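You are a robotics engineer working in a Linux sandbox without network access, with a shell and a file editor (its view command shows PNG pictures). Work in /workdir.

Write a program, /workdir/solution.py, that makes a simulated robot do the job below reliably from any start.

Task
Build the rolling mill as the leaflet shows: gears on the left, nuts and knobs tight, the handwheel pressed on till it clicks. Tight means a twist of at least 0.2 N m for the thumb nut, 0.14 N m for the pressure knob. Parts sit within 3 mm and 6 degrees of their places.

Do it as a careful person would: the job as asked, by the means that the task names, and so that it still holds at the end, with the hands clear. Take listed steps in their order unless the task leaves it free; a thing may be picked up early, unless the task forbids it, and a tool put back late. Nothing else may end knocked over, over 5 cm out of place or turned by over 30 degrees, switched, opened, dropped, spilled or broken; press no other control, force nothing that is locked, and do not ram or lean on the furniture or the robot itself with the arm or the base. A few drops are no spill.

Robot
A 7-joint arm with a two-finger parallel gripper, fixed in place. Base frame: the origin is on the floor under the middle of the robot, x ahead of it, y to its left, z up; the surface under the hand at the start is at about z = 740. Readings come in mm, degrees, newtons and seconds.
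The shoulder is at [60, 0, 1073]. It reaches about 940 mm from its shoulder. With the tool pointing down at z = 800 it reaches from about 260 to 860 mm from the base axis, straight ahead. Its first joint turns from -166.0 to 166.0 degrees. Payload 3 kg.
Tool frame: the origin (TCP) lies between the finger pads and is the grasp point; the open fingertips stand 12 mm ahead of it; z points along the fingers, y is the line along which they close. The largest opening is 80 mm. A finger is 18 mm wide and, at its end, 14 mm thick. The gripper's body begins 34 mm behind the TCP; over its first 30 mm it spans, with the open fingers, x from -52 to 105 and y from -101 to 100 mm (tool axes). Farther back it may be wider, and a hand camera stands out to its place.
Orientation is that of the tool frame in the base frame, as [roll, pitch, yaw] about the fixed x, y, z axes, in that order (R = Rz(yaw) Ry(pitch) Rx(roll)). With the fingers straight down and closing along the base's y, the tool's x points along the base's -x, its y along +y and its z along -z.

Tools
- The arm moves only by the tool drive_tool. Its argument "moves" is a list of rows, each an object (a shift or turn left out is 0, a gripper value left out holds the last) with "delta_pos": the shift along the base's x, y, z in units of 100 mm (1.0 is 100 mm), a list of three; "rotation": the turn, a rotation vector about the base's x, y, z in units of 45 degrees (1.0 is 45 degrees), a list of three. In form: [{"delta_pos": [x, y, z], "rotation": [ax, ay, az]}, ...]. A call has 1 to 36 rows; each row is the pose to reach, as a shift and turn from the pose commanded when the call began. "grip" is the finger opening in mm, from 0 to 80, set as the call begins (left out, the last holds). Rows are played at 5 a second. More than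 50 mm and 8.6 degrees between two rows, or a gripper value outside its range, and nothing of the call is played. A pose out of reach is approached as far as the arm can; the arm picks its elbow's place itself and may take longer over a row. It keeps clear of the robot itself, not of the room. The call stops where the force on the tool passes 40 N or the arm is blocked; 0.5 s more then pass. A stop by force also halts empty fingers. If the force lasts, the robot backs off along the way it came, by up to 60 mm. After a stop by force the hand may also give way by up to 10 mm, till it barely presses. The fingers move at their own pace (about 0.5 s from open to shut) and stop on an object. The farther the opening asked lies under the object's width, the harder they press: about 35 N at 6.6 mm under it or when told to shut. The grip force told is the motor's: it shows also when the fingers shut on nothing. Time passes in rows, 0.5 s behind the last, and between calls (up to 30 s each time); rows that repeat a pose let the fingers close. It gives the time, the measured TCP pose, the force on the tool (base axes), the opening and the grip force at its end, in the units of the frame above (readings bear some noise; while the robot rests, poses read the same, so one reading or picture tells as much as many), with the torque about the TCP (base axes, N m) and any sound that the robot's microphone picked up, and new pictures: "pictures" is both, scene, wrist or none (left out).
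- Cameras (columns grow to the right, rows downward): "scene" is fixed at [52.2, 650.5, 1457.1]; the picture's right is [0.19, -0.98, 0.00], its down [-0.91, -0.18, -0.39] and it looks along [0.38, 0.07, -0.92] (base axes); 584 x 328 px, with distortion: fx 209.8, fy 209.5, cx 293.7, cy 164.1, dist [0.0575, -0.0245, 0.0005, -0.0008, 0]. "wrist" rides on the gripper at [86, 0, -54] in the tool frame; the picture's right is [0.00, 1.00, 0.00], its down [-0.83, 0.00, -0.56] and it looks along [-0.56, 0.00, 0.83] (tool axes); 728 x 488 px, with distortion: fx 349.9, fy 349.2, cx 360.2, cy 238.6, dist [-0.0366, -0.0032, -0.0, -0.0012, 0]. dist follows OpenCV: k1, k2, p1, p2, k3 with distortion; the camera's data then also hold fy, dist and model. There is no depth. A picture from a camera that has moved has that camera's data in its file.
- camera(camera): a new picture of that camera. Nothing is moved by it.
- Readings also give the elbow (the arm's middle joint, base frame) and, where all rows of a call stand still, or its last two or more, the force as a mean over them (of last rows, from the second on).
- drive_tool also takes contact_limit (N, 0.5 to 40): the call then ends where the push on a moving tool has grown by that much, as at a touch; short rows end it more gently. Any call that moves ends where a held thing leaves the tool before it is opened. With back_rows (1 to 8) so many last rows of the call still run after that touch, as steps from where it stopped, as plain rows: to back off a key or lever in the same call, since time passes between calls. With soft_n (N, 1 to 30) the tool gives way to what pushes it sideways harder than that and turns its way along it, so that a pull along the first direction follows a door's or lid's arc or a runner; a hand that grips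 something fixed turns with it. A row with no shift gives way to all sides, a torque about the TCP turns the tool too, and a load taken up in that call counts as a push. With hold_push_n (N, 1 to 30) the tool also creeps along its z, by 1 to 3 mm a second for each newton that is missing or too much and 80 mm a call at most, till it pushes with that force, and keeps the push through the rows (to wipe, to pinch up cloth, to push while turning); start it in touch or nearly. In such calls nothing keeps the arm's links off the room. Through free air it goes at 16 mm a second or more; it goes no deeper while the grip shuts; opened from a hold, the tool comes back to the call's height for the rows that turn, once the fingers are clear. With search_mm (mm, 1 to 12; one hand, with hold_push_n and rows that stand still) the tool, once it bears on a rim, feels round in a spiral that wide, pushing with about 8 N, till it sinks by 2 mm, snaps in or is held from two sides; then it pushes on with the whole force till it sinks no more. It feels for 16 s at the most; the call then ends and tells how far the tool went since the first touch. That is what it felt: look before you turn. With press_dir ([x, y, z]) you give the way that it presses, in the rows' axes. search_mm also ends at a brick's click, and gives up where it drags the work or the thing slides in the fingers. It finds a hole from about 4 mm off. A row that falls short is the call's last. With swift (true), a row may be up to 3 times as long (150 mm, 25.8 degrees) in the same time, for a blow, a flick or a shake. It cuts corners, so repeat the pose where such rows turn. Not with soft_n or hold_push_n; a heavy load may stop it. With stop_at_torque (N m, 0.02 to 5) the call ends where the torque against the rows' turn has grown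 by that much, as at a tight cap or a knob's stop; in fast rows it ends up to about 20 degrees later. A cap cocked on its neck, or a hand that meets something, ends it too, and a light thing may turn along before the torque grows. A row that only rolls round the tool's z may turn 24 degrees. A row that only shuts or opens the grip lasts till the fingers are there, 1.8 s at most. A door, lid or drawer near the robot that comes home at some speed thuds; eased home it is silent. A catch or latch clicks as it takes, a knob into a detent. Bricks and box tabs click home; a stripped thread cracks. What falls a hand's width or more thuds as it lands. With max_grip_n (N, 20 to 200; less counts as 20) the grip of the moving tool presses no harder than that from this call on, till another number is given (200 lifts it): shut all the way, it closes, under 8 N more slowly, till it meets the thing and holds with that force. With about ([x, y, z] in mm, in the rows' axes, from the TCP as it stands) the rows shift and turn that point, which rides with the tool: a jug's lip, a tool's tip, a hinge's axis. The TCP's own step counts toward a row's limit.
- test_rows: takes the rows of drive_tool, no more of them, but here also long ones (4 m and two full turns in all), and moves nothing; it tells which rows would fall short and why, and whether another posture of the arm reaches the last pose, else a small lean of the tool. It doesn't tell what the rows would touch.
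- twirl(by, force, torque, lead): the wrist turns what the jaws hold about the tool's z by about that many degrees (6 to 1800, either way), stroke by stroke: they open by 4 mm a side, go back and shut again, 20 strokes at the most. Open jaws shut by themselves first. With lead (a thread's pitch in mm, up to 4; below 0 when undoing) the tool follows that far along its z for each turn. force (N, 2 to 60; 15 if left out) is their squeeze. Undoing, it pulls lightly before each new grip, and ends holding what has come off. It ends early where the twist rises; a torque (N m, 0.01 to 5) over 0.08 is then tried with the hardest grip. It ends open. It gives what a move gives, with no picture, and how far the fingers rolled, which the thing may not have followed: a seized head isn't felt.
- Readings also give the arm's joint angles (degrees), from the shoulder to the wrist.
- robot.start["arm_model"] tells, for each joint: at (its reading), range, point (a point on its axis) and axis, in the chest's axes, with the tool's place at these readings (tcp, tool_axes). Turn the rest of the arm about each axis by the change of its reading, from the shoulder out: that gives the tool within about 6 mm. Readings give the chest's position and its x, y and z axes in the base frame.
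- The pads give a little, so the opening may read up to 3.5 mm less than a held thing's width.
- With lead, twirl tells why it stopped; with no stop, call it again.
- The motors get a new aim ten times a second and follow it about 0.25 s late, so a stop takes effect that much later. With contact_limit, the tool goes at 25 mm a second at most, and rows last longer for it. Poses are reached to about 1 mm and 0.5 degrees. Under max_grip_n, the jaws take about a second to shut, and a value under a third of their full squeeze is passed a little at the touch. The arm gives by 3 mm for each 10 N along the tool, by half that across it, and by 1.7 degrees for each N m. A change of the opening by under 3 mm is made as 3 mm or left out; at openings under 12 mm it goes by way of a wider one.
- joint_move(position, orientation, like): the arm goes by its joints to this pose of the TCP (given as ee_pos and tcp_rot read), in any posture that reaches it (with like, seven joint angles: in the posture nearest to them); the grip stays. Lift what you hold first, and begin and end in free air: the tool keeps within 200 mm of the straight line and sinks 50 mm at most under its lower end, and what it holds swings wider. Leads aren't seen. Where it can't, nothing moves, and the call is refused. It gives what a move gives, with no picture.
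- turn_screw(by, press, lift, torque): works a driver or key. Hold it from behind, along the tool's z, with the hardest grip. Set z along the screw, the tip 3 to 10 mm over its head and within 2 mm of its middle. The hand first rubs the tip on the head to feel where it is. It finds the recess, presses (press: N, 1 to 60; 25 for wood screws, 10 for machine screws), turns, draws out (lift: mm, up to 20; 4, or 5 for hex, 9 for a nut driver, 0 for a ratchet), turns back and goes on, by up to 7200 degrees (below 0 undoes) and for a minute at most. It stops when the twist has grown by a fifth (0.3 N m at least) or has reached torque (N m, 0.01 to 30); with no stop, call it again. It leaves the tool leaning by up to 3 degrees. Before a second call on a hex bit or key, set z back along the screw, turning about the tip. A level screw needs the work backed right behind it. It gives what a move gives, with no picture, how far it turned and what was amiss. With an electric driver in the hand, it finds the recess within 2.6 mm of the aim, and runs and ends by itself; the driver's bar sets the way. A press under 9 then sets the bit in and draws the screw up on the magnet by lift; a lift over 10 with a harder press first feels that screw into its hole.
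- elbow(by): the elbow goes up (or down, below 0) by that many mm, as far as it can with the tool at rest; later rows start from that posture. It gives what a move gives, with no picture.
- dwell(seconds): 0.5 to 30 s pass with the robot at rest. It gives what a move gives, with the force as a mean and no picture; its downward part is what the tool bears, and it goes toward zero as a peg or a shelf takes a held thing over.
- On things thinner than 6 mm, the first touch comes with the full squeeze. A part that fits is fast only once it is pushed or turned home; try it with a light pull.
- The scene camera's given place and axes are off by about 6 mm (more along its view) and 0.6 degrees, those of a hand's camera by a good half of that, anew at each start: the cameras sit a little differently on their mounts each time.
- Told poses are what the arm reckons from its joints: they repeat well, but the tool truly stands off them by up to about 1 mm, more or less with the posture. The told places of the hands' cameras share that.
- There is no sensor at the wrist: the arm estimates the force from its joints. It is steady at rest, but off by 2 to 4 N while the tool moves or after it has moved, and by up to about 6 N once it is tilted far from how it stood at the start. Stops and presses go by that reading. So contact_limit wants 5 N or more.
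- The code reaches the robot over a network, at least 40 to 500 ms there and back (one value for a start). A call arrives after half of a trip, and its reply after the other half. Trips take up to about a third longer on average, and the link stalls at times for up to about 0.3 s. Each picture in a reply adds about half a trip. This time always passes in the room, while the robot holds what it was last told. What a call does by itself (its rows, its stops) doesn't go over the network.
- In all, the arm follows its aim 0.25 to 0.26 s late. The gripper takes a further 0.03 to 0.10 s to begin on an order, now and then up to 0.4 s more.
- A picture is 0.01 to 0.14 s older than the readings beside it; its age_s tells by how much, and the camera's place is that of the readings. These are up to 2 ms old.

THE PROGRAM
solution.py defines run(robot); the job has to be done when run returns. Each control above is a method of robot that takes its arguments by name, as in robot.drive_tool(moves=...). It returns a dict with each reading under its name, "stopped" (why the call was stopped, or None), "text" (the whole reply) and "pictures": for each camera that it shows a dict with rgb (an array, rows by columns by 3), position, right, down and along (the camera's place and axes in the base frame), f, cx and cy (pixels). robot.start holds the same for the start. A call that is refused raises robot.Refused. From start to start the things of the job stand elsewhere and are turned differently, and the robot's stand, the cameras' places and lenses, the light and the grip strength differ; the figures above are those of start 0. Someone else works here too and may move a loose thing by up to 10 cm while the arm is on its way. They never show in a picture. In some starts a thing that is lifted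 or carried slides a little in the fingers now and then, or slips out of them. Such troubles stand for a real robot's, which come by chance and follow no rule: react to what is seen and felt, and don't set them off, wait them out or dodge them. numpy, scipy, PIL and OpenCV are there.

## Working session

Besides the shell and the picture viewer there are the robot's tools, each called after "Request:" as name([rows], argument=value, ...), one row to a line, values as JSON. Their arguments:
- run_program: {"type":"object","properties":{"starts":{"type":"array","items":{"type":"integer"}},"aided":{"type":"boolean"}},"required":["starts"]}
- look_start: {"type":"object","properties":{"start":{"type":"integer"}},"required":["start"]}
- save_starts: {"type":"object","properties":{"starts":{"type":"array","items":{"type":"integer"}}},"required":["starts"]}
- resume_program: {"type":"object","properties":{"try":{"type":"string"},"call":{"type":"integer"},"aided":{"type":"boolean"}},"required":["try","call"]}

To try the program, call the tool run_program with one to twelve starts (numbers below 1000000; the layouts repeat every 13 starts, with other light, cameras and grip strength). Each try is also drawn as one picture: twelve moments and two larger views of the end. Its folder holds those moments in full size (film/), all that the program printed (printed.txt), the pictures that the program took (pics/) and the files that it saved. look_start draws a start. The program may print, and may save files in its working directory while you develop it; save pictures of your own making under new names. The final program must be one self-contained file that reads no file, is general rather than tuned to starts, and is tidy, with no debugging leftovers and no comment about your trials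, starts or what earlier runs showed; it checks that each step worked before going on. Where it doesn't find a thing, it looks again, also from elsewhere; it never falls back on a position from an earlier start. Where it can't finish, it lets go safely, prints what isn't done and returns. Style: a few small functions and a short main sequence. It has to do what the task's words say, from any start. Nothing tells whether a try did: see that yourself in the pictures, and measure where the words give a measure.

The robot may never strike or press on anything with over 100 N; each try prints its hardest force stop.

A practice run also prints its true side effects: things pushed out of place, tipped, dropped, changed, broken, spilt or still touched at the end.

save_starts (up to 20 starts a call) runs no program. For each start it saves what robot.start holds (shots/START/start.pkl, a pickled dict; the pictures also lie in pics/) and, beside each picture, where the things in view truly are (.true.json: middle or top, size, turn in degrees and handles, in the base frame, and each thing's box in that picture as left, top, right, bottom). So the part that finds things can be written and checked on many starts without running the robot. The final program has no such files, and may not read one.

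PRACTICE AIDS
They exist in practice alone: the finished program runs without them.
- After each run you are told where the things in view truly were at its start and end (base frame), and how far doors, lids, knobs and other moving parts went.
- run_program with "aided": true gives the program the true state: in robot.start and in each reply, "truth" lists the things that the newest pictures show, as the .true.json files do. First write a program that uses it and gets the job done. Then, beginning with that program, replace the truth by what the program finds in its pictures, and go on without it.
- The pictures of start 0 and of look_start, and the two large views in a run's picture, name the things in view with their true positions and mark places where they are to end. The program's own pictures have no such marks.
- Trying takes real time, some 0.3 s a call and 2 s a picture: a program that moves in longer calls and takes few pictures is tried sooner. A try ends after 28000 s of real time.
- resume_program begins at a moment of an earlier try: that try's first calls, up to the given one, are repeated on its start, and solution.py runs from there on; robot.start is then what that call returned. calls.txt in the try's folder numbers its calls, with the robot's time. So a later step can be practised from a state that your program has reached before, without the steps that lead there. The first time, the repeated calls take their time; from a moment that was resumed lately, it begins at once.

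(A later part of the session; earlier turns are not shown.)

View /workdir/dev/a.png

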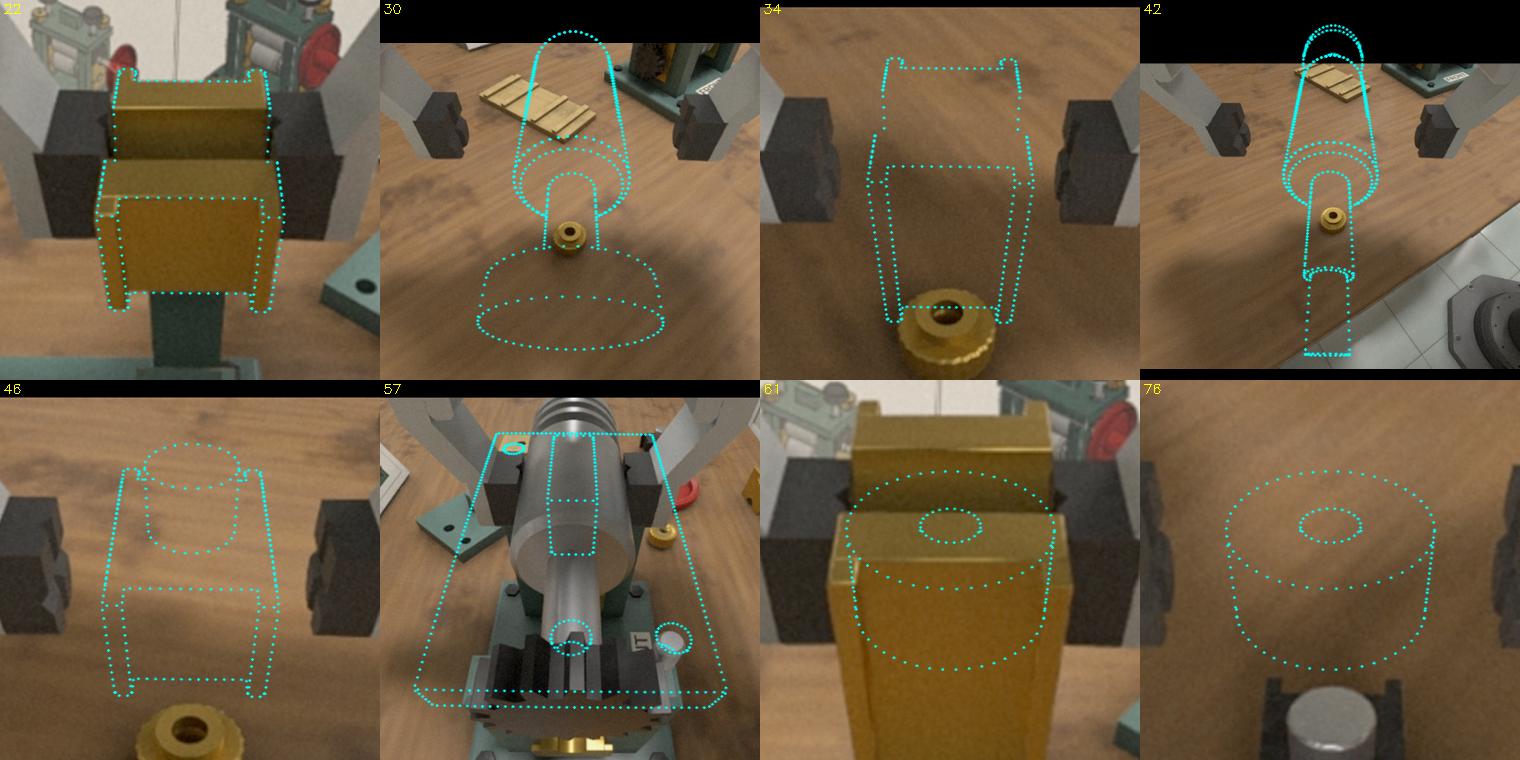

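```bash
cd /workdir; ls; wc -l src/* dev/*; ls runs | tail; cat src/a_geom.py src/b_parts.py
```

```text
dev
old
pics
runs
shots
solution.py
src
start0
     169 src/a_geom.py
      94 src/b_parts.py
     204 src/c_view.py
     191 src/d_bench.py
     177 src/e_arm.py
     191 src/f_ways.py
     206 src/g_grips.py
     189 src/h_job.py
    6070 dev/a.png
    8759 dev/b.png
      16 dev/bench15.pkl
      16 dev/bench17.pkl
      28 dev/bench18.pkl
      27 dev/bench19.pkl
      16 dev/bench20.pkl
      16 dev/bench21.pkl
      24 dev/bench22.pkl
    8643 dev/c.png
      45 dev/c1.py
      30 dev/c2.py
   19341 dev/col.pkl
      42 dev/dim.py
      18 dev/e1.py
      17 dev/e2.py
      21 dev/e3.py
      38 dev/e4.py
       5 dev/e5.py
       7 dev/e6.py
      14 dev/e7.py
      57 dev/exp_head.py
      11 dev/fake.py
      15 dev/geo.py
       7 dev/ik1.py
      19 dev/lay.py
      17 dev/leaf.py
      59 dev/lib.py
     439 dev/lib0.py
       8 dev/lk.py
      16 dev/m1.py
      44 dev/m2.py
       3 dev/mk.sh
       0 dev/mount12.pkl
       0 dev/mount12b.pkl
       4 dev/o1.txt
       3 dev/o2.txt
      11 dev/p1.py
      10 dev/p2.py
      24 dev/p3.py
      14 dev/pv.py
   13568 dev/scenes.png
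      12 dev/sheet.py
      22 dev/t1.py
       6 dev/t2.py
       9 dev/tr.py
      81 dev/trace.py
      10 dev/truth.py
   13618 dev/wrists.png
   72701 total
025_start17
025_start18
025_start19
025_start20
025_start21
025_start22
025_start23
025_start24
026_start25
026_start28
"""Builds the rolling mill: finds the parts with the hand camera, by fitting their shapes to the
pictures, and sets them in the leaflet's order, checking each step by sight and touch."""
import itertools
from collections import Counter, namedtuple
from dataclasses import dataclass
from functools import cached_property, lru_cache

import cv2
import numpy as np
from scipy.spatial import ConvexHull
from scipy.spatial.transform import Rotation

norm, inv = np.linalg.norm, np.linalg.inv
cv2.setNumThreads(1)


class Trouble(Exception):
    """A step did not go as meant."""


# ---------------------------------------------------------------- poses (4 x 4 matrices, mm and degrees)

def pose(axes, place):
    out = np.eye(4)
    out[:3, :3], out[:3, 3] = axes, place
    return out


def shift(x=0.0, y=0.0, z=0.0):
    return pose(np.eye(3), (x, y, z))


def turn(x=0.0, y=0.0, z=0.0):
    return pose(cv2.Rodrigues(np.radians([x, y, z]))[0], (0, 0, 0))


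def twist(six):
    return shift(*six[:3]) @ turn(*six[3:])


def moved(frame, points):
    return np.asarray(points, float) @ frame[:3, :3].T + frame[:3, 3]


def rotvec(frame):
    return Rotation.from_matrix(frame[:3, :3]).as_rotvec(degrees=True)


def heading(vector):
    return float(np.degrees(np.arctan2(vector[1], vector[0])))


def unit(vectors):
    return vectors / np.maximum(norm(vectors, axis=-1, keepdims=True), 1e-9)


def angle(a, b):
    return np.degrees(np.arccos(np.clip(np.dot(a, b) / norm(a) / norm(b), -1, 1)))


def apart(a, b):
    return norm(a[:3, 3] - b[:3, 3])


def askew(a, b):
    return angle(a[:3, 2], b[:3, 2])


# ---------------------------------------------------------------- shapes

class Block:
    """A convex solid between two rings of corners."""

    def __init__(self, low, high, paint, round_=False):
        self.low, self.high, self.paint, self.round = np.array(low, float), np.array(high, float), paint, round_
        self.corners = np.vstack([self.low, self.high])
        self.planes = np.unique(ConvexHull(self.corners).equations.round(6), axis=0)

    def at(self, frame):
        return Block(moved(frame, self.low), moved(frame, self.high), self.paint, self.round)

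    def outside(self, points):
        """About how far the points lie outside (below 0 inside)."""
        return (points @ self.planes[:, :3].T + self.planes[:, 3]).max(-1)

    def span(self, points, eye, grow):
        """Where the lines from the points (0) to the eye (1) enter and leave the block."""
        slope = self.planes[:, :3] @ (eye - points).T + 1e-12
        t = (grow - self.planes[:, 3:] - self.planes[:, :3] @ points.T) / slope
        return np.where(slope < 0, t, 0).max(0, initial=0), np.where(slope > 0, t, 1).min(0, initial=1)

    def edges(self, step):
        """Rows of point, direction and, on a round side, the normal that makes it an outline."""
        flat = np.zeros_like(self.low)
        outward = self.low - self.low.mean(0) + self.high - self.high.mean(0)
        along = unit(self.high - self.low)
        outward = unit(outward - along * (outward * along).sum(1, keepdims=True)) * self.round
        rows = []
        for starts, ends, normals in ((self.low, np.roll(self.low, 1, 0), flat),
                                      (self.high, np.roll(self.high, 1, 0), flat), (self.low, self.high, outward)):
            for a, b, normal in zip(starts, ends, normals):
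                count = max(1, int(norm(b - a) / step + 0.37))
                rows += [np.r_[a + (b - a) * (i + 0.5) / count, unit(b - a), normal] for i in range(count)]
        return np.array(rows)

    def skin(self, step):
        """Points all over its faces."""
        spans = zip(self.corners.min(0), self.corners.max(0))
        grid = np.stack(np.meshgrid(*(np.linspace(a, b, int((b - a) / step) + 2) for a, b in spans)), -1).reshape(-1, 3)
        return np.vstack([self.corners, self.edges(step)[:, :3], grid[abs(self.outside(grid) + step / 4) < step / 3]])


SQUARE = np.array([(-1, -1), (1, -1), (1, 1), (-1, 1)])


def box(paint, width, depth, z0, z1, x=0.0, y=0.0, taper=0.0):
    return Block(*(np.c_[SQUARE * (width / 2 - less, depth / 2 - less) + (x, y), [z] * 4]
                   for z, less in ((z0, 0), (z1, taper))), paint)


def rod(paint, width, z0, z1, x=0.0, y=0.0, taper=0.0):
    angles = np.radians(np.arange(0, 360, 15))
    circle = 1.004 * np.c_[np.cos(angles), np.sin(angles)]
    return Block(*(np.c_[circle * (width / 2 - less) + (x, y), [z] * len(angles)]
                   for z, less in ((z0, 0), (z1, taper))), paint, round_=True)


class Shape:
    """Blocks, less some cuts."""

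    def __init__(self, blocks, cuts=(), step=2.0):
        self.blocks, self.cuts, self.step = list(blocks), list(cuts), step
        self.corners = np.vstack([block.corners for block in self.blocks])
        self.middle, self.half = (self.corners.max(0) + self.corners.min(0)) / 2, np.ptp(self.corners, axis=0) / 2
        self.paints, self.face = {block.paint for block in self.blocks}, 4 * np.sort(self.half)[:2].prod()

    @cached_property
    def skin(self):
        return np.vstack([block.skin(2.5 * self.step) for block in self.blocks])

    @cached_property
    def edges(self):
        """The blocks' edge rows that are true edges of the whole."""
        rows = np.vstack([block.edges(self.step) for block in self.blocks + self.cuts])
        points, along = rows[:, :3], rows[:, 3:6]
        across = unit(np.cross(along, (0.31, 0.53, 0.79)))
        angles = np.radians(np.arange(0, 360, 15))[:, None, None]
        ring = points + 0.4 * (np.cos(angles) * across + np.sin(angles) * np.cross(along, across))
        solid = np.any([block.outside(ring) < 0 for block in self.blocks], 0)
        filled = (solid & np.all([cut.outside(ring) > 0 for cut in self.cuts], 0)).sum(0)
        return rows[(filled > 0) & (filled < 23) & ((abs(filled - 12) > 1) | rows[:, 6:].any(1))]

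    def hides(self, points, eye, grow=-0.15):
        hidden = np.zeros(len(points), bool)
        tunnels = [cut.span(points, eye, -grow) for cut in self.cuts]
        for block in self.blocks:
            enter, leave = block.span(points, eye, grow)
            hidden |= (enter < leave) & np.all([(a > enter) | (b < leave) for a, b in tunnels], 0)
        return hidden

    def seen_from(self, eye):
        """The edge rows that show from the eye (in the shape's own frame)."""
        rows = self.edges[abs((unit(eye - self.edges[:, :3]) * self.edges[:, 6:]).sum(1)) < 0.131]
        return rows[~self.hides(rows[:, :3], eye)]

    def room(self, points, limit):
        """The least gap to the points (below 0 where they lie inside), or the limit if that is less."""
        points = points[(abs(points - self.middle) - self.half).max(1) < limit]
        return min(block.outside(points).min(initial=limit) for block in self.blocks)


# ---------------------------------------------------------------- the mill and its parts
# The mill's frame: origin under the middle of its plate, x to the right, y to the back, z up.

TABLE = 740.0
SIDE, POST_Y, SILL, POST_TOP, STUD_TOP = 47.5, 26.5, 26.0, 105.5, 134.0
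WOOD, BRASS, BLACK, STEEL, RED, GREEN, PINE, PAPER = range(8)
LYING = turn(y=90)


def mill_shape():
    blocks = [box(GREEN, 150, 119.5, 0, 12), box(PAPER, 50, 14.5, 12, 12.5, 0, -48.2)]
    for x in (-SIDE, SIDE):
        blocks += [box(GREEN, 18, 2 * POST_Y, 12, SILL - 2, x), rod(STEEL, 7.6, POST_TOP, STUD_TOP, x, POST_Y * np.sign(x))]
        for y in (-POST_Y, POST_Y):
            blocks += [box(GREEN, 18, 20, 12, POST_TOP - 3, x, y), box(GREEN, 18, 20, POST_TOP - 3, POST_TOP, x, y, 2.8)]
    return Shape(blocks, step=3)


def bearing_shape(paint, height, grooves, *more):
    blocks = [box(paint, 25, 32, 0, height), *(box(paint, 2.8, 40, 0, height, x) for x in (-11.1, 11.1)), *more]
    return Shape(blocks, [rod(paint, 14, -12.5, 12.5).at(shift(z=z) @ LYING) for z in grooves], step=1.5)


def roller_shape(*shaft):
    blocks = [rod(STEEL, 32, -32.2, 32.2), rod(STEEL, 32, 32.2, 34.2, taper=2), rod(STEEL, 32, -32.2, -34.2, taper=2),
              rod(BLACK, 35.5, -72, -63.4), rod(STEEL, 12.8, -63.4, -34.2), *shaft]
    return Shape(block.at(LYING) for block in blocks)


SHAPES = {
    "mill": mill_shape(),
    "short": bearing_shape(BRASS, 18, [18]),
    "tall": bearing_shape(BRASS, 33, [0, 33]),
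    "black": bearing_shape(BLACK, 18, [0], rod(STEEL, 14, 18, 28)),
    "grooved": roller_shape(rod(STEEL, 12.8, 34.2, 59)),
    "plain": roller_shape(rod(STEEL, 12.8, 34.2, 66), rod(STEEL, 9.6, 66, 83.5)),
    "bridge": Shape([box(GREEN, 124, 73, 0, 12), box(GREEN, 35.5, 13, 12, 31.5)],
                    [rod(BLACK, d, 0, 12, s * SIDE, s * y) for s in (-1, 1) for d, y in ((9, POST_Y), (10.4, 0))]),
    "nut": Shape([rod(BRASS, 25.8, 3, 15), rod(BRASS, 16, 0, 3)], [rod(BRASS, 7.5, 0, 15)], step=1.5),
    "knob": Shape([rod(BLACK, 32.6, -12.6, 0), rod(STEEL, 10, -36, -12.6), rod(STEEL, 16, -39, -36),
                   rod(STEEL, 9.2, -46, -39), rod(STEEL, 9.2, -46, -51.2, taper=1)], step=1.5),
    "wheel": Shape([rod(RED, 82.5, 0, 9.5), rod(RED, 82.5, 9.5, 12.5, taper=3), rod(RED, 23.6, 12.5, 35.6)]),
    "holder": Shape([box(PINE, 45, 120, 0, 16)], [rod(BLACK, 11.3, 0, 16, 0, y) for y in (-35, 35)]),
    "rest": Shape([box(PINE, 56, 130, 0, 7.6)]),
}
NAMES = dict(mill="mill's base", short="short bearing", tall="tall bearing", black="black bearing", bridge="bridge",
             grooved="grooved roller", plain="plain roller", nut="thumb nut", knob="pressure knob", wheel="handwheel",
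             holder="screw holder", rest="roller rest")
COUNTS = Counter(mill=1, short=2, tall=2, black=2, grooved=1, plain=1, bridge=1, nut=2, knob=2, wheel=1, holder=1, rest=1)
LOOKALIKES = [(["mill"], [GREEN]), (["bridge"], [GREEN]), (["wheel"], [RED]), (["grooved", "plain"], [STEEL, BLACK]),
              (["holder", "rest"], [PINE]), (["short", "tall", "nut"], [BRASS]), (["black", "knob"], [STEEL, BLACK])]


def leaflet_shape(width):
    """A tent; the origin lies at the middle of its front foot."""
    return Shape([Block(*([(x, 0, 0), (x, 193, 270), (x, 386, 0)] for x in (-width / 2, width / 2)), PAPER)], step=5)


@lru_cache
def finger_shape(gap):
    def ring(side, half_width, inner, outer, z):
        return [(x * half_width, side * (gap / 2 + y), z) for x, y in ((-1, inner), (1, inner), (1, outer), (-1, outer))]

    return Shape(block for s in (-1, 1) for block in (Block(ring(s, 9, 0, 14, 12), ring(s, 9, 0, 16, -8), BLACK),
                                                      Block(ring(s, 9, 2, 16, -8), ring(s, 11, 10, 30, -34), PAPER)))


def resting(kind, tilt):
    """The kind's pose when it lies so tilted on the floor of the frame, with its middle over the origin."""
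    shape = SHAPES[kind]
    x, y, _ = moved(tilt, shape.middle)
    return shift(-x, -y, -moved(tilt, shape.corners)[:, 2].min()) @ tilt


# The ways that each kind can lie, the handiest first, and after how many degrees each way looks the same again.
UPRIGHT, ON_END, OVER = np.eye(4), turn(x=90), turn(x=180)
BEARING_RESTS = [(UPRIGHT, 180), (ON_END, 360), (LYING, 360), (OVER, 180)]
RESTS = {
    "mill": [(UPRIGHT, 360)], "holder": [(UPRIGHT, 180)], "rest": [(UPRIGHT, 180)], "bridge": [(UPRIGHT, 180)],
    "grooved": [(UPRIGHT, 360)], "plain": [(UPRIGHT, 360)],
    "short": BEARING_RESTS, "tall": BEARING_RESTS[:3], "black": BEARING_RESTS,
    "nut": [(UPRIGHT, 1), (LYING, 360), (OVER, 1)],
    "knob": [(UPRIGHT, 1), (turn(y=72), 360), (turn(y=95), 360), (OVER, 1)],
    "wheel": [(UPRIGHT, 1), (turn(y=141), 360)],
}
PROPPED = dict(grooved=6.0, plain=6.0, knob=4.3)  # how high the rest and the holder carry an upright part

# The turns that leave each kind as it was.
HALF_TURNS, SPINS = [UPRIGHT, turn(z=180)], [turn(z=by) for by in range(0, 360, 15)]
ROLLS = [turn(x=by) for by in range(0, 360, 4)]
ALIKE = dict(short=HALF_TURNS, black=HALF_TURNS, bridge=HALF_TURNS, nut=SPINS, knob=SPINS, wheel=SPINS,
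             tall=HALF_TURNS + [shift(z=33) @ OVER @ half for half in HALF_TURNS], grooved=ROLLS, plain=ROLLS)
```

```bash
cd /workdir; cat src/c_view.py src/d_bench.py
```

```text
# ---------------------------------------------------------------- pictures, and fitting shapes to them

def paint_tests(rgb):
    """For each paint and pixel, how well the colour fits (0 to 200, 100 is the border), judged against the table's wood."""
    red, green, blue = np.log(cv2.GaussianBlur(rgb, (0, 0), 0.8) + 3).transpose(2, 0, 1)
    warm, yellow = red - green, green - blue
    wood = (abs(warm - 0.35) < 0.2) & (abs(yellow - 0.42) < 0.22)
    warm, yellow = warm - np.median(np.r_[warm[wood], 0.35]), yellow - np.median(np.r_[yellow[wood], 0.42])
    lime = 0.3 * yellow - warm
    weight = ((abs(lime) < 0.05) & (abs(yellow) < 0.15)) * np.exp(green) + 0.01
    light = green - cv2.blur(weight * green, (61, 61)) / cv2.blur(weight, (61, 61))
    tests = np.zeros((8,) + light.shape, np.float32)
    tests[WOOD] = np.minimum(2 - abs(lime) / 0.03, 2.5 - abs(yellow) / 0.08)
    tests[GREEN] = (-warm - 0.37) / 0.06
    tests[RED] = (warm - np.minimum(0.7 * yellow, 0.4 * yellow) - 0.17) / 0.08
    tests[BRASS] = np.minimum((yellow - 0.2) / 0.1, (lime - 0.04) / 0.04)
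    tests[PINE] = np.minimum((lime - 0.065) / 0.03, 2.5 - abs(yellow - 0.06) / 0.08)
    pale = -tests[[GREEN, RED, BRASS]].max(0)
    tests[STEEL] = np.minimum((-yellow - 0.15) / 0.08, pale)
    tests[BLACK] = np.minimum(np.maximum(np.minimum(tests[STEEL], (0.2 - light) / 0.3), (-light - 0.7) / 0.2), pale)
    tests[PAPER] = np.minimum(tests[STEEL], light / 0.2)
    tests[BRASS] = np.maximum(tests[BRASS], np.minimum((light - 0.7) / 0.15, (yellow + 0.3) / 0.1))
    return np.uint8(100 + 100 * tests.clip(-1, 1))


def window(image, corner, shape):
    """A piece of an image, filled with 0 beyond its border."""
    return cv2.warpAffine(image, np.c_[np.eye(2), -np.asarray(corner)], shape[::-1], flags=cv2.INTER_NEAREST)


def grown(mask, by):
    return cv2.dilate(mask.astype(np.uint8), np.ones((2 * by + 1,) * 2)) > 0


def patches(mask, least):
    """The connected patches of a mask, largest first, each as its pixels (column, row)."""
    _, labels, stats, _ = cv2.connectedComponentsWithStats(cv2.medianBlur(mask.astype(np.uint8), 3))
    order = 1 + np.argsort(-stats[1:, 4])
    return [np.argwhere(labels == i)[:, ::-1] for i in order if stats[i, 4] >= least]


class View:
    """A picture of the hand camera. `mount` corrects the camera's told place on the hand."""

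    def __init__(self, picture, mount, tool, gap):
        rgb = np.asarray(picture["rgb"], np.float32)
        self.tone, self.tests = np.uint8(cv2.GaussianBlur(np.sqrt(rgb + 4) * 15.8, (0, 0), 0.7)), paint_tests(rgb)
        axes = np.array([picture["right"], picture["down"], picture["along"]]).T
        self.told = pose(Rotation.from_matrix(axes).as_matrix(), picture["position"])
        self.focal = np.array([picture["f"], picture.get("fy", picture["f"])])
        self.centre = np.array([picture["cx"], picture["cy"]])
        self.lens = np.array(picture.get("dist", np.zeros(5)), float)
        self.mount, self.size, self.fingers = mount, rgb.shape[:2], (finger_shape(round(gap)), tool)
        self.clear = ~grown(self.painted(*self.fingers) > 0, 6)
        self.forget()

    @property
    def frame(self):
        return self.told @ self.mount

    @property
    def eye(self):
        return self.frame[:3, 3]

    def pixels(self, points):
        local = (points - self.eye) @ self.frame[:3, :3]
        x, y = (np.clip(local[..., i] / np.maximum(local[..., 2], 1e-3), -1.6, 1.6) for i in (0, 1))
        k1, k2, p1, p2, k3 = self.lens
        r = x * x + y * y
        radial = 1 + r * (k1 + r * (k2 + r * k3))
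        return self.centre + self.focal * np.stack([x * radial + 2 * p1 * x * y + p2 * (r + 2 * x * x),
                                                    y * radial + p1 * (r + 2 * y * y) + 2 * p2 * x * y], -1)

    def ground(self, pixels, height=TABLE):
        """Where the pixels' rays come down to the height."""
        flat = cv2.undistortPoints(((pixels - self.centre) / self.focal).reshape(-1, 1, 2), np.eye(3), self.lens)[:, 0]
        rays = np.c_[flat, np.ones(len(flat))] @ self.frame[:3, :3].T
        return self.eye + rays * (height - self.eye[2]) / np.minimum(rays[:, 2:], -1e-3)

    def marks(self, shape, frame):
        """The shape's edge rows that lie in the picture and behind nothing known."""
        rows = shape.seen_from(moved(inv(frame), self.eye))
        points = moved(frame, rows[:, :3])
        uv = self.pixels(points)
        shown = np.all((uv > 8) & (uv < np.array(self.size[::-1]) - 8), -1)
        for screen, local, low, high in self.screens:
            near = shown & np.all((uv > low) & (uv < high), -1)
            if near.any():
                shown[near] = ~screen.hides(moved(local, points[near]), moved(local, self.eye), 0.3)
        return rows[shown]

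    def outline(self, shape, frame):
        """The corner of a window round the shape, and the shape's paint at each of its pixels."""
        uv = self.pixels(moved(frame, shape.corners))
        corner, eye = np.floor(uv.min(0)), moved(inv(frame), self.eye)
        paints = np.zeros(np.int32(uv.max(0) - corner + 2)[::-1], np.uint8)
        rings = np.split((uv - corner) * 8, np.cumsum([len(block.corners) for block in shape.blocks]))
        for block, ring in sorted(zip(shape.blocks, rings), key=lambda pair: -pair[0].outside(eye)):
            ring = ring - 5 * unit(ring - ring.mean(0))  # the fill runs over by half a pixel
            cv2.fillConvexPoly(paints, cv2.convexHull(np.int32(ring + 0.5)), block.paint, shift=3)
        return corner, paints

    def painted(self, shape, frame):
        corner, paints = self.outline(shape, frame)
        return window(paints, -corner, self.size)

    def forget(self, table=None, leaflet=None):
        """Starts over with no thing known. Only pixels of the table count, and not those of the leaflet."""
        self.screens, self.counts = [], np.uint8(self.clear)
        self.claim(*self.fingers)
        if table:
            rows, columns = np.mgrid[1.5:self.size[0]:4, 1.5:self.size[1]:4]
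            spots = self.ground(np.c_[columns.ravel(), rows.ravel()])
            free = table.outside(spots) < 0
            if leaflet:
                free &= ~leaflet.shape.hides(moved(inv(leaflet.frame), spots), moved(inv(leaflet.frame), self.eye), 3)
            self.counts &= cv2.resize(np.uint8(free).reshape(rows.shape), self.size[::-1], interpolation=cv2.INTER_NEAREST)

    def claim(self, shape, frame):
        """Puts a known thing in the picture: it hides what is behind it, and its pixels speak for no other."""
        corner, paints = self.outline(shape, frame)
        self.screens.append((shape, inv(frame), corner - 2, corner + paints.shape[::-1] + 2))
        corner, paints = corner - 3, np.pad(paints, 3)
        own = [grown(paints == paint, 2) & grown(window(self.tests[paint], corner, paints.shape) > 100, 1) for paint in shape.paints]
        self.counts &= 1 - window(np.uint8(np.any(own, 0)), -corner, self.size)

    def unclaimed(self, paints):
        return (self.tests[list(paints)].max(0) > 140) & (self.counts > 0)

    def cover(self, shape, frame, reach=0):
        """Slides the shape level, by up to `reach` pixels, to where most of its paints show. Gives that pose,
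        the area that speaks for it less the area against it, and the area that counts (square mm)."""
        corner, paints = self.outline(shape, frame)
        size, middle = tuple(np.add(paints.shape, 2 * reach)), moved(frame, shape.middle)
        counts = window(self.counts, corner - reach, size)
        wood, *tests = (np.float32(window(self.tests[paint], corner - reach, size)) / 100 - 1 for paint in (WOOD, *shape.paints))
        gains = sum(cv2.matchTemplate(np.maximum(test, np.minimum(-wood, 0.2)) * counts, np.float32(paints == paint), cv2.TM_CCORR)
                    for paint, test in zip(shape.paints, tests))
        _, gain, _, best = cv2.minMaxLoc(gains)
        area = window(counts, best, paints.shape)[paints > 0].sum()
        scale = (moved(inv(self.frame), middle)[2] / self.focal[0]) ** 2
        way = self.ground(self.pixels(middle) + best - reach, middle[2])[0] - middle if reach else np.zeros(3)
        return shift(*way) @ frame, gain * scale, area * scale

    def match(self, rows, frame, blur):
        """For each edge row: its normal in the picture, where along that the picture has an edge
        (blur in pixels), and how sure that edge is (0 to 1)."""
        if len(rows) == 0:
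            return np.zeros((0, 2)), np.zeros(0), np.zeros(0)
        uv = self.pixels(moved(frame, rows[:, :3]))
        along = unit(self.pixels(moved(frame, rows[:, :3] + 0.2 * rows[:, 3:6])) - uv)
        normal, steps = along[:, ::-1] * (1, -1), np.arange(-2.5 * blur - 2, 2.5 * blur + 2.01, 0.5)
        lines = [np.float32((uv + side * along)[:, None] + normal[:, None] * steps[:, None]) for side in (-1.5, 0, 1.5)]
        profile = np.mean([cv2.remap(self.tone, line, None, cv2.INTER_CUBIC, None, cv2.BORDER_REPLICATE) for line in lines], 0)
        slope = norm(profile[:, 2:] - profile[:, :-2], axis=-1)
        before, here, after = slope[:, :-2], slope[:, 1:-1], slope[:, 2:]
        offset = steps[2:-2] + 0.25 * ((after - before) / np.maximum(2 * here - before - after, 1e-3)).clip(-1, 1)
        pull = ((here >= before) & (here > after)) * here ** 2 / (here ** 2 + 40) * np.exp(-0.5 * (offset / blur) ** 2)
        weight = pull * np.sqrt(here)
        target = (uv * normal).sum(1) + (weight * offset).sum(1) / np.maximum(weight.sum(1), 1e-9)
        return normal, target, pull.max(1)


ANY_WAY = np.eye(6)
LEVEL = ANY_WAY[[0, 1, 5]]


def fit(views, shape, frame, ways, axes=np.eye(4), blurs=(3, 2, 1.5, 1, 1), calibrate=False):
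    """Moves a shape onto the edges in the views, by the `ways` (shifts along and turns about the axes, through
    the shape's middle); `calibrate` also frees the camera's mount."""
    for count, blur in enumerate(blurs):
        if count % 3 == 0:
            marks = [view.marks(shape, frame) for view in views]
        pivot = pose(axes[:3, :3], moved(frame, shape.middle))
        nudged = [pivot @ twist(0.01 * way) @ inv(pivot) @ frame for way in ways]
        rows, misses, weights = [], [], []
        for view, seen in zip(views, marks):
            normal, target, sure = view.match(seen, frame, blur)
            cases = [frame, *nudged, *(view.frame @ twist(-0.01 * way) @ inv(view.frame) @ frame for way in ANY_WAY if calibrate)]
            across = (view.pixels(np.array([moved(each, seen[:, :3]) for each in cases])) * normal).sum(-1)
            rows.append((across[1:] - across[0]).T / 0.01)
            misses.append(target - across[0])
            weights.append(sure)
        rows, misses, weights = np.vstack(rows), np.concatenate(misses), np.concatenate(weights)
        step = np.linalg.solve((rows.T * weights) @ rows + 0.5 * np.eye(rows.shape[1]), (rows.T * weights) @ misses)
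        frame = pivot @ twist(step[:len(ways)] @ ways) @ inv(pivot) @ frame
        if calibrate:
            mount = views[0].mount @ twist(step[len(ways):])
            for view in views:
                view.mount = mount
    return frame


Verdict = namedtuple("Verdict", "merit paint edges area")


def judge(views, shape, frame):
    """How well a pose explains the views: a merit to rank poses by, the shares of its paint and of its edges
    that show as they should, and the area that was looked at."""
    gain, area = np.sum([view.cover(shape, frame)[1:] for view in views], 0)
    sure = np.concatenate([view.match(view.marks(shape, frame), frame, 1)[2] for view in views])
    return Verdict(gain + 6 * shape.step * (sure - 0.35).sum(), gain / (area + 1), sure.sum() / (len(sure) + 5), area)


# ---------------------------------------------------------------- what stands on the table

@dataclass(eq=False)
class Thing:
    kind: str
    frame: np.ndarray
    shape: Shape
    loose: bool = True

    @property
    def middle(self):
        return moved(self.frame, self.shape.middle)

    @property
    def rank(self):
        """The number of the way that it lies in its kind's list."""
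        return int(np.argmin([angle(abs(tilt[2, :3]) * (1, 1, np.sign(tilt[2, 2])), self.up) for tilt, _ in RESTS[self.kind]]))

    @property
    def up(self):
        """Which way is up in its own frame, as far as that tells the ways to lie apart."""
        x, y, z = self.frame[2, :3]
        if ALIKE.get(self.kind) is SPINS:
            return np.array([np.hypot(x, y), 0, z])
        return np.array([abs(x), abs(y), abs(z) if self.kind == "tall" else z])

    def meets(self, other):
        return any(a.shape.room(moved(inv(a.frame), b.middle[None]), 4) < 4 for a, b in ((self, other), (other, self)))


def floor_plan(views, test):
    """The outline of the largest patch at the table's height that passes a test of how often it looks
    like wood and like paper; None if there is none."""
    axis = np.arange(-1300.0, 1300, 5)
    grid, votes = np.stack(np.meshgrid(axis, axis, TABLE), -1)[:, :, 0], 0
    for view in views:
        marks = np.dstack([view.tests[WOOD] > 130, grown(view.tests[PAPER] > 130, 1), view.clear]) & view.clear[..., None]
        votes += cv2.remap(np.uint8(marks), np.float32(view.pixels(grid)), None, cv2.INTER_NEAREST)
    found = patches(test(*(votes[..., i] / (votes[..., 2] + 0.1) for i in (0, 1)), grid), 400)
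    if found:
        spots = grid[found[0][:, 1], found[0][:, 0]]
        return spots[ConvexHull(spots[:, :2]).vertices]
    return None


def find_table(views):
    rim = floor_plan(views, lambda wood, paper, grid: wood > 0.55)
    if rim is None:
        raise Trouble("the table does not show")
    rim = cv2.approxPolyDP(np.float32(rim[:, :2]), 5, True)[:, 0]
    return Block(*(np.c_[rim, [z] * len(rim)] for z in (0, 2000)), WOOD)


def find_leaflet(views, table, mill):
    """Finds the leaflet by its foot: the longest straight border of its paper on the side of the mill."""
    rim = floor_plan(views, lambda wood, paper, grid: (paper > 0.4) & (wood < 0.15) & (table.outside(grid) < -15))
    if rim is None:
        return None
    feet = []
    for yaw in heading(mill.frame[:, 0]) + np.arange(-45, 45.0):
        local = moved(turn(z=-yaw), rim)
        depth = local[:, 1] - local[:, 1].min()
        along = local[depth < 14, 0]
        foot = turn(z=yaw) @ shift((along.min() + along.max()) / 2, local[:, 1].min(), TABLE)
        feet.append((np.ptp(along) - 4 * depth[depth < 14].max(), np.ptp(along), foot))
    _, width, foot = max(feet, key=lambda each: each[0])
    return Thing("leaflet", foot, leaflet_shape(width + 12), loose=False)


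def showing_views(views, point):
    """The nearest views in which the point lies well inside the picture and off the fingers."""
    showing = [view for view in views if window(np.uint8(view.clear), view.pixels(point) - 12, (25, 25)).all()]
    return sorted(showing, key=lambda view: norm(view.eye - point))[:4]


def guesses(view, kind, patch):
    """For each way that the kind can lie, the poses that cover the patch best."""
    shape, reach = SHAPES[kind], int(np.ptp(patch, axis=0).max() / 3) + 4
    for tilt, period in RESTS[kind]:
        rest = shift(z=TABLE + PROPPED.get(kind, 0) * (tilt is UPRIGHT)) @ resting(kind, tilt)
        spot = view.ground(patch.mean(0), moved(rest, shape.middle)[2])[0]
        tries = [view.cover(shape, shift(*spot[:2]) @ turn(z=yaw) @ rest, reach) for yaw in range(0, period, 15)]
        for frame, gain, area in sorted(tries, key=lambda each: -each[1])[:3]:
            if gain > 0.35 * area > 0:
                yield Thing(kind, frame, shape)


def refit(views, thing, freely=True):
    """Fits a thing level, and then freely if that makes a clear difference for the better; gives the verdict."""
    thing.frame = fit(views, thing.shape, thing.frame, LEVEL)
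    verdict = judge(views, thing.shape, thing.frame)
    if freely and len(views) > 1:
        frame = fit(views, thing.shape, thing.frame, ANY_WAY)
        better = judge(views, thing.shape, frame)
        if better.merit > 1.08 * abs(verdict.merit) and (abs(frame - thing.frame)[2, 3] > 2.5 or askew(frame, thing.frame) > 6):
            thing.frame, verdict = frame, better
    return verdict


def borne_out(thing, verdict):
    return verdict.paint > 0.5 and verdict.edges > 0.42 and verdict.area > 0.5 * thing.shape.face


def explain(views, rivals):
    """The one of the rival guesses that the views bear out best, or None. Tumbled parts need more to speak for them."""
    def odds(thing):
        return 1 if thing.rank <= (thing.kind == "knob") else 0.88

    views = showing_views(views, np.median([thing.middle for thing in rivals], 0)) if rivals else []
    if not views:
        return None
    rivals.sort(key=lambda thing: -odds(thing) * sum(view.cover(thing.shape, thing.frame, 3)[1] for view in views))
    rivals = sorted(rivals[:8], key=lambda thing: -odds(thing) * refit(views, thing, False).merit)
    verdict, thing = max(((refit(views, thing), thing) for thing in rivals[:3]), key=lambda each: each[0].merit * odds(each[1]))
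    return thing if borne_out(thing, verdict) else None


def lookalikes(kind):
    return next(kinds for kinds, _ in LOOKALIKES if kind in kinds)


class Bench:
    """The table and the things known to be on it."""

    def __init__(self):
        self.table, self.things = None, []

    def all(self, kind):
        return [thing for thing in self.things if thing.kind == kind]

    def one(self, kind):
        return next(iter(self.all(kind)), None)

    def loose(self, *kinds):
        return [thing for thing in self.things if thing.loose and (thing.kind in kinds or not kinds)]

    def missing(self):
        return list(COUNTS - Counter(thing.kind for thing in self.things))

    def drop(self, *things):
        self.things = [thing for thing in self.things if thing not in things]

    def prepare(self, views, *skipped):
        for view in views:
            view.forget(self.table, self.one("leaflet"))
            for thing in self.things:
                if thing not in skipped and thing.kind != "leaflet":
                    view.claim(thing.shape, thing.frame)

    def note_leaflet(self, views):
        self.drop(self.one("leaflet"))
        self.things += filter(None, [find_leaflet(views, self.table, self.one("mill"))])

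    def search(self, views, wanted=tuple(COUNTS)):
        """Looks for those of the wanted kinds that are missing: the large ones first, and first in patches that show whole."""
        self.prepare(views)
        for (kinds, paints), whole, view in itertools.product(LOOKALIKES, (True, False), views):
            if not set(kinds) & set(wanted) & set(self.missing()):
                continue
            least = 0.25 * min(SHAPES[kind].face for kind in kinds) * (view.focal[0] / (view.eye[2] - TABLE)) ** 2
            border = grown(np.pad(~view.clear[1:-1, 1:-1], 1, constant_values=True), 3)
            for patch in patches(view.unclaimed(paints), least):
                if border[patch[:, 1], patch[:, 0]].any() != whole:
                    thing = explain(views, [guess for kind in kinds for guess in guesses(view, kind, patch)])
                    if thing and not any(thing.meets(other) for other in self.things):
                        self.things.append(thing)
                        for each in views:
                            each.claim(thing.shape, thing.frame)

    def update(self, views):
        """Drops the loose things that the views show to be gone, and looks for what is missing."""
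        self.prepare(views, *self.loose("rest", "holder", *ALIKE))
        for thing in self.loose():
            showing = showing_views(views, thing.middle)
            if showing and thing.kind != "rest":
                verdict = judge(showing, thing.shape, thing.frame)
                if verdict.area > 0.7 * thing.shape.face and verdict.paint < 0.3:
                    self.drop(thing)
        self.search(views)

    def review(self, views, thing):
        """Decides afresh what stands in a thing's place, and how; gives that, or None."""
        self.drop(thing)
        self.prepare(views)
        rivals = [guess for view in views for kind in lookalikes(thing.kind)
                  for guess in guesses(view, kind, view.pixels(moved(thing.frame, thing.shape.skin)))]
        found = explain(views, [thing] + rivals)
        self.things += filter(None, [found])
        return found
```

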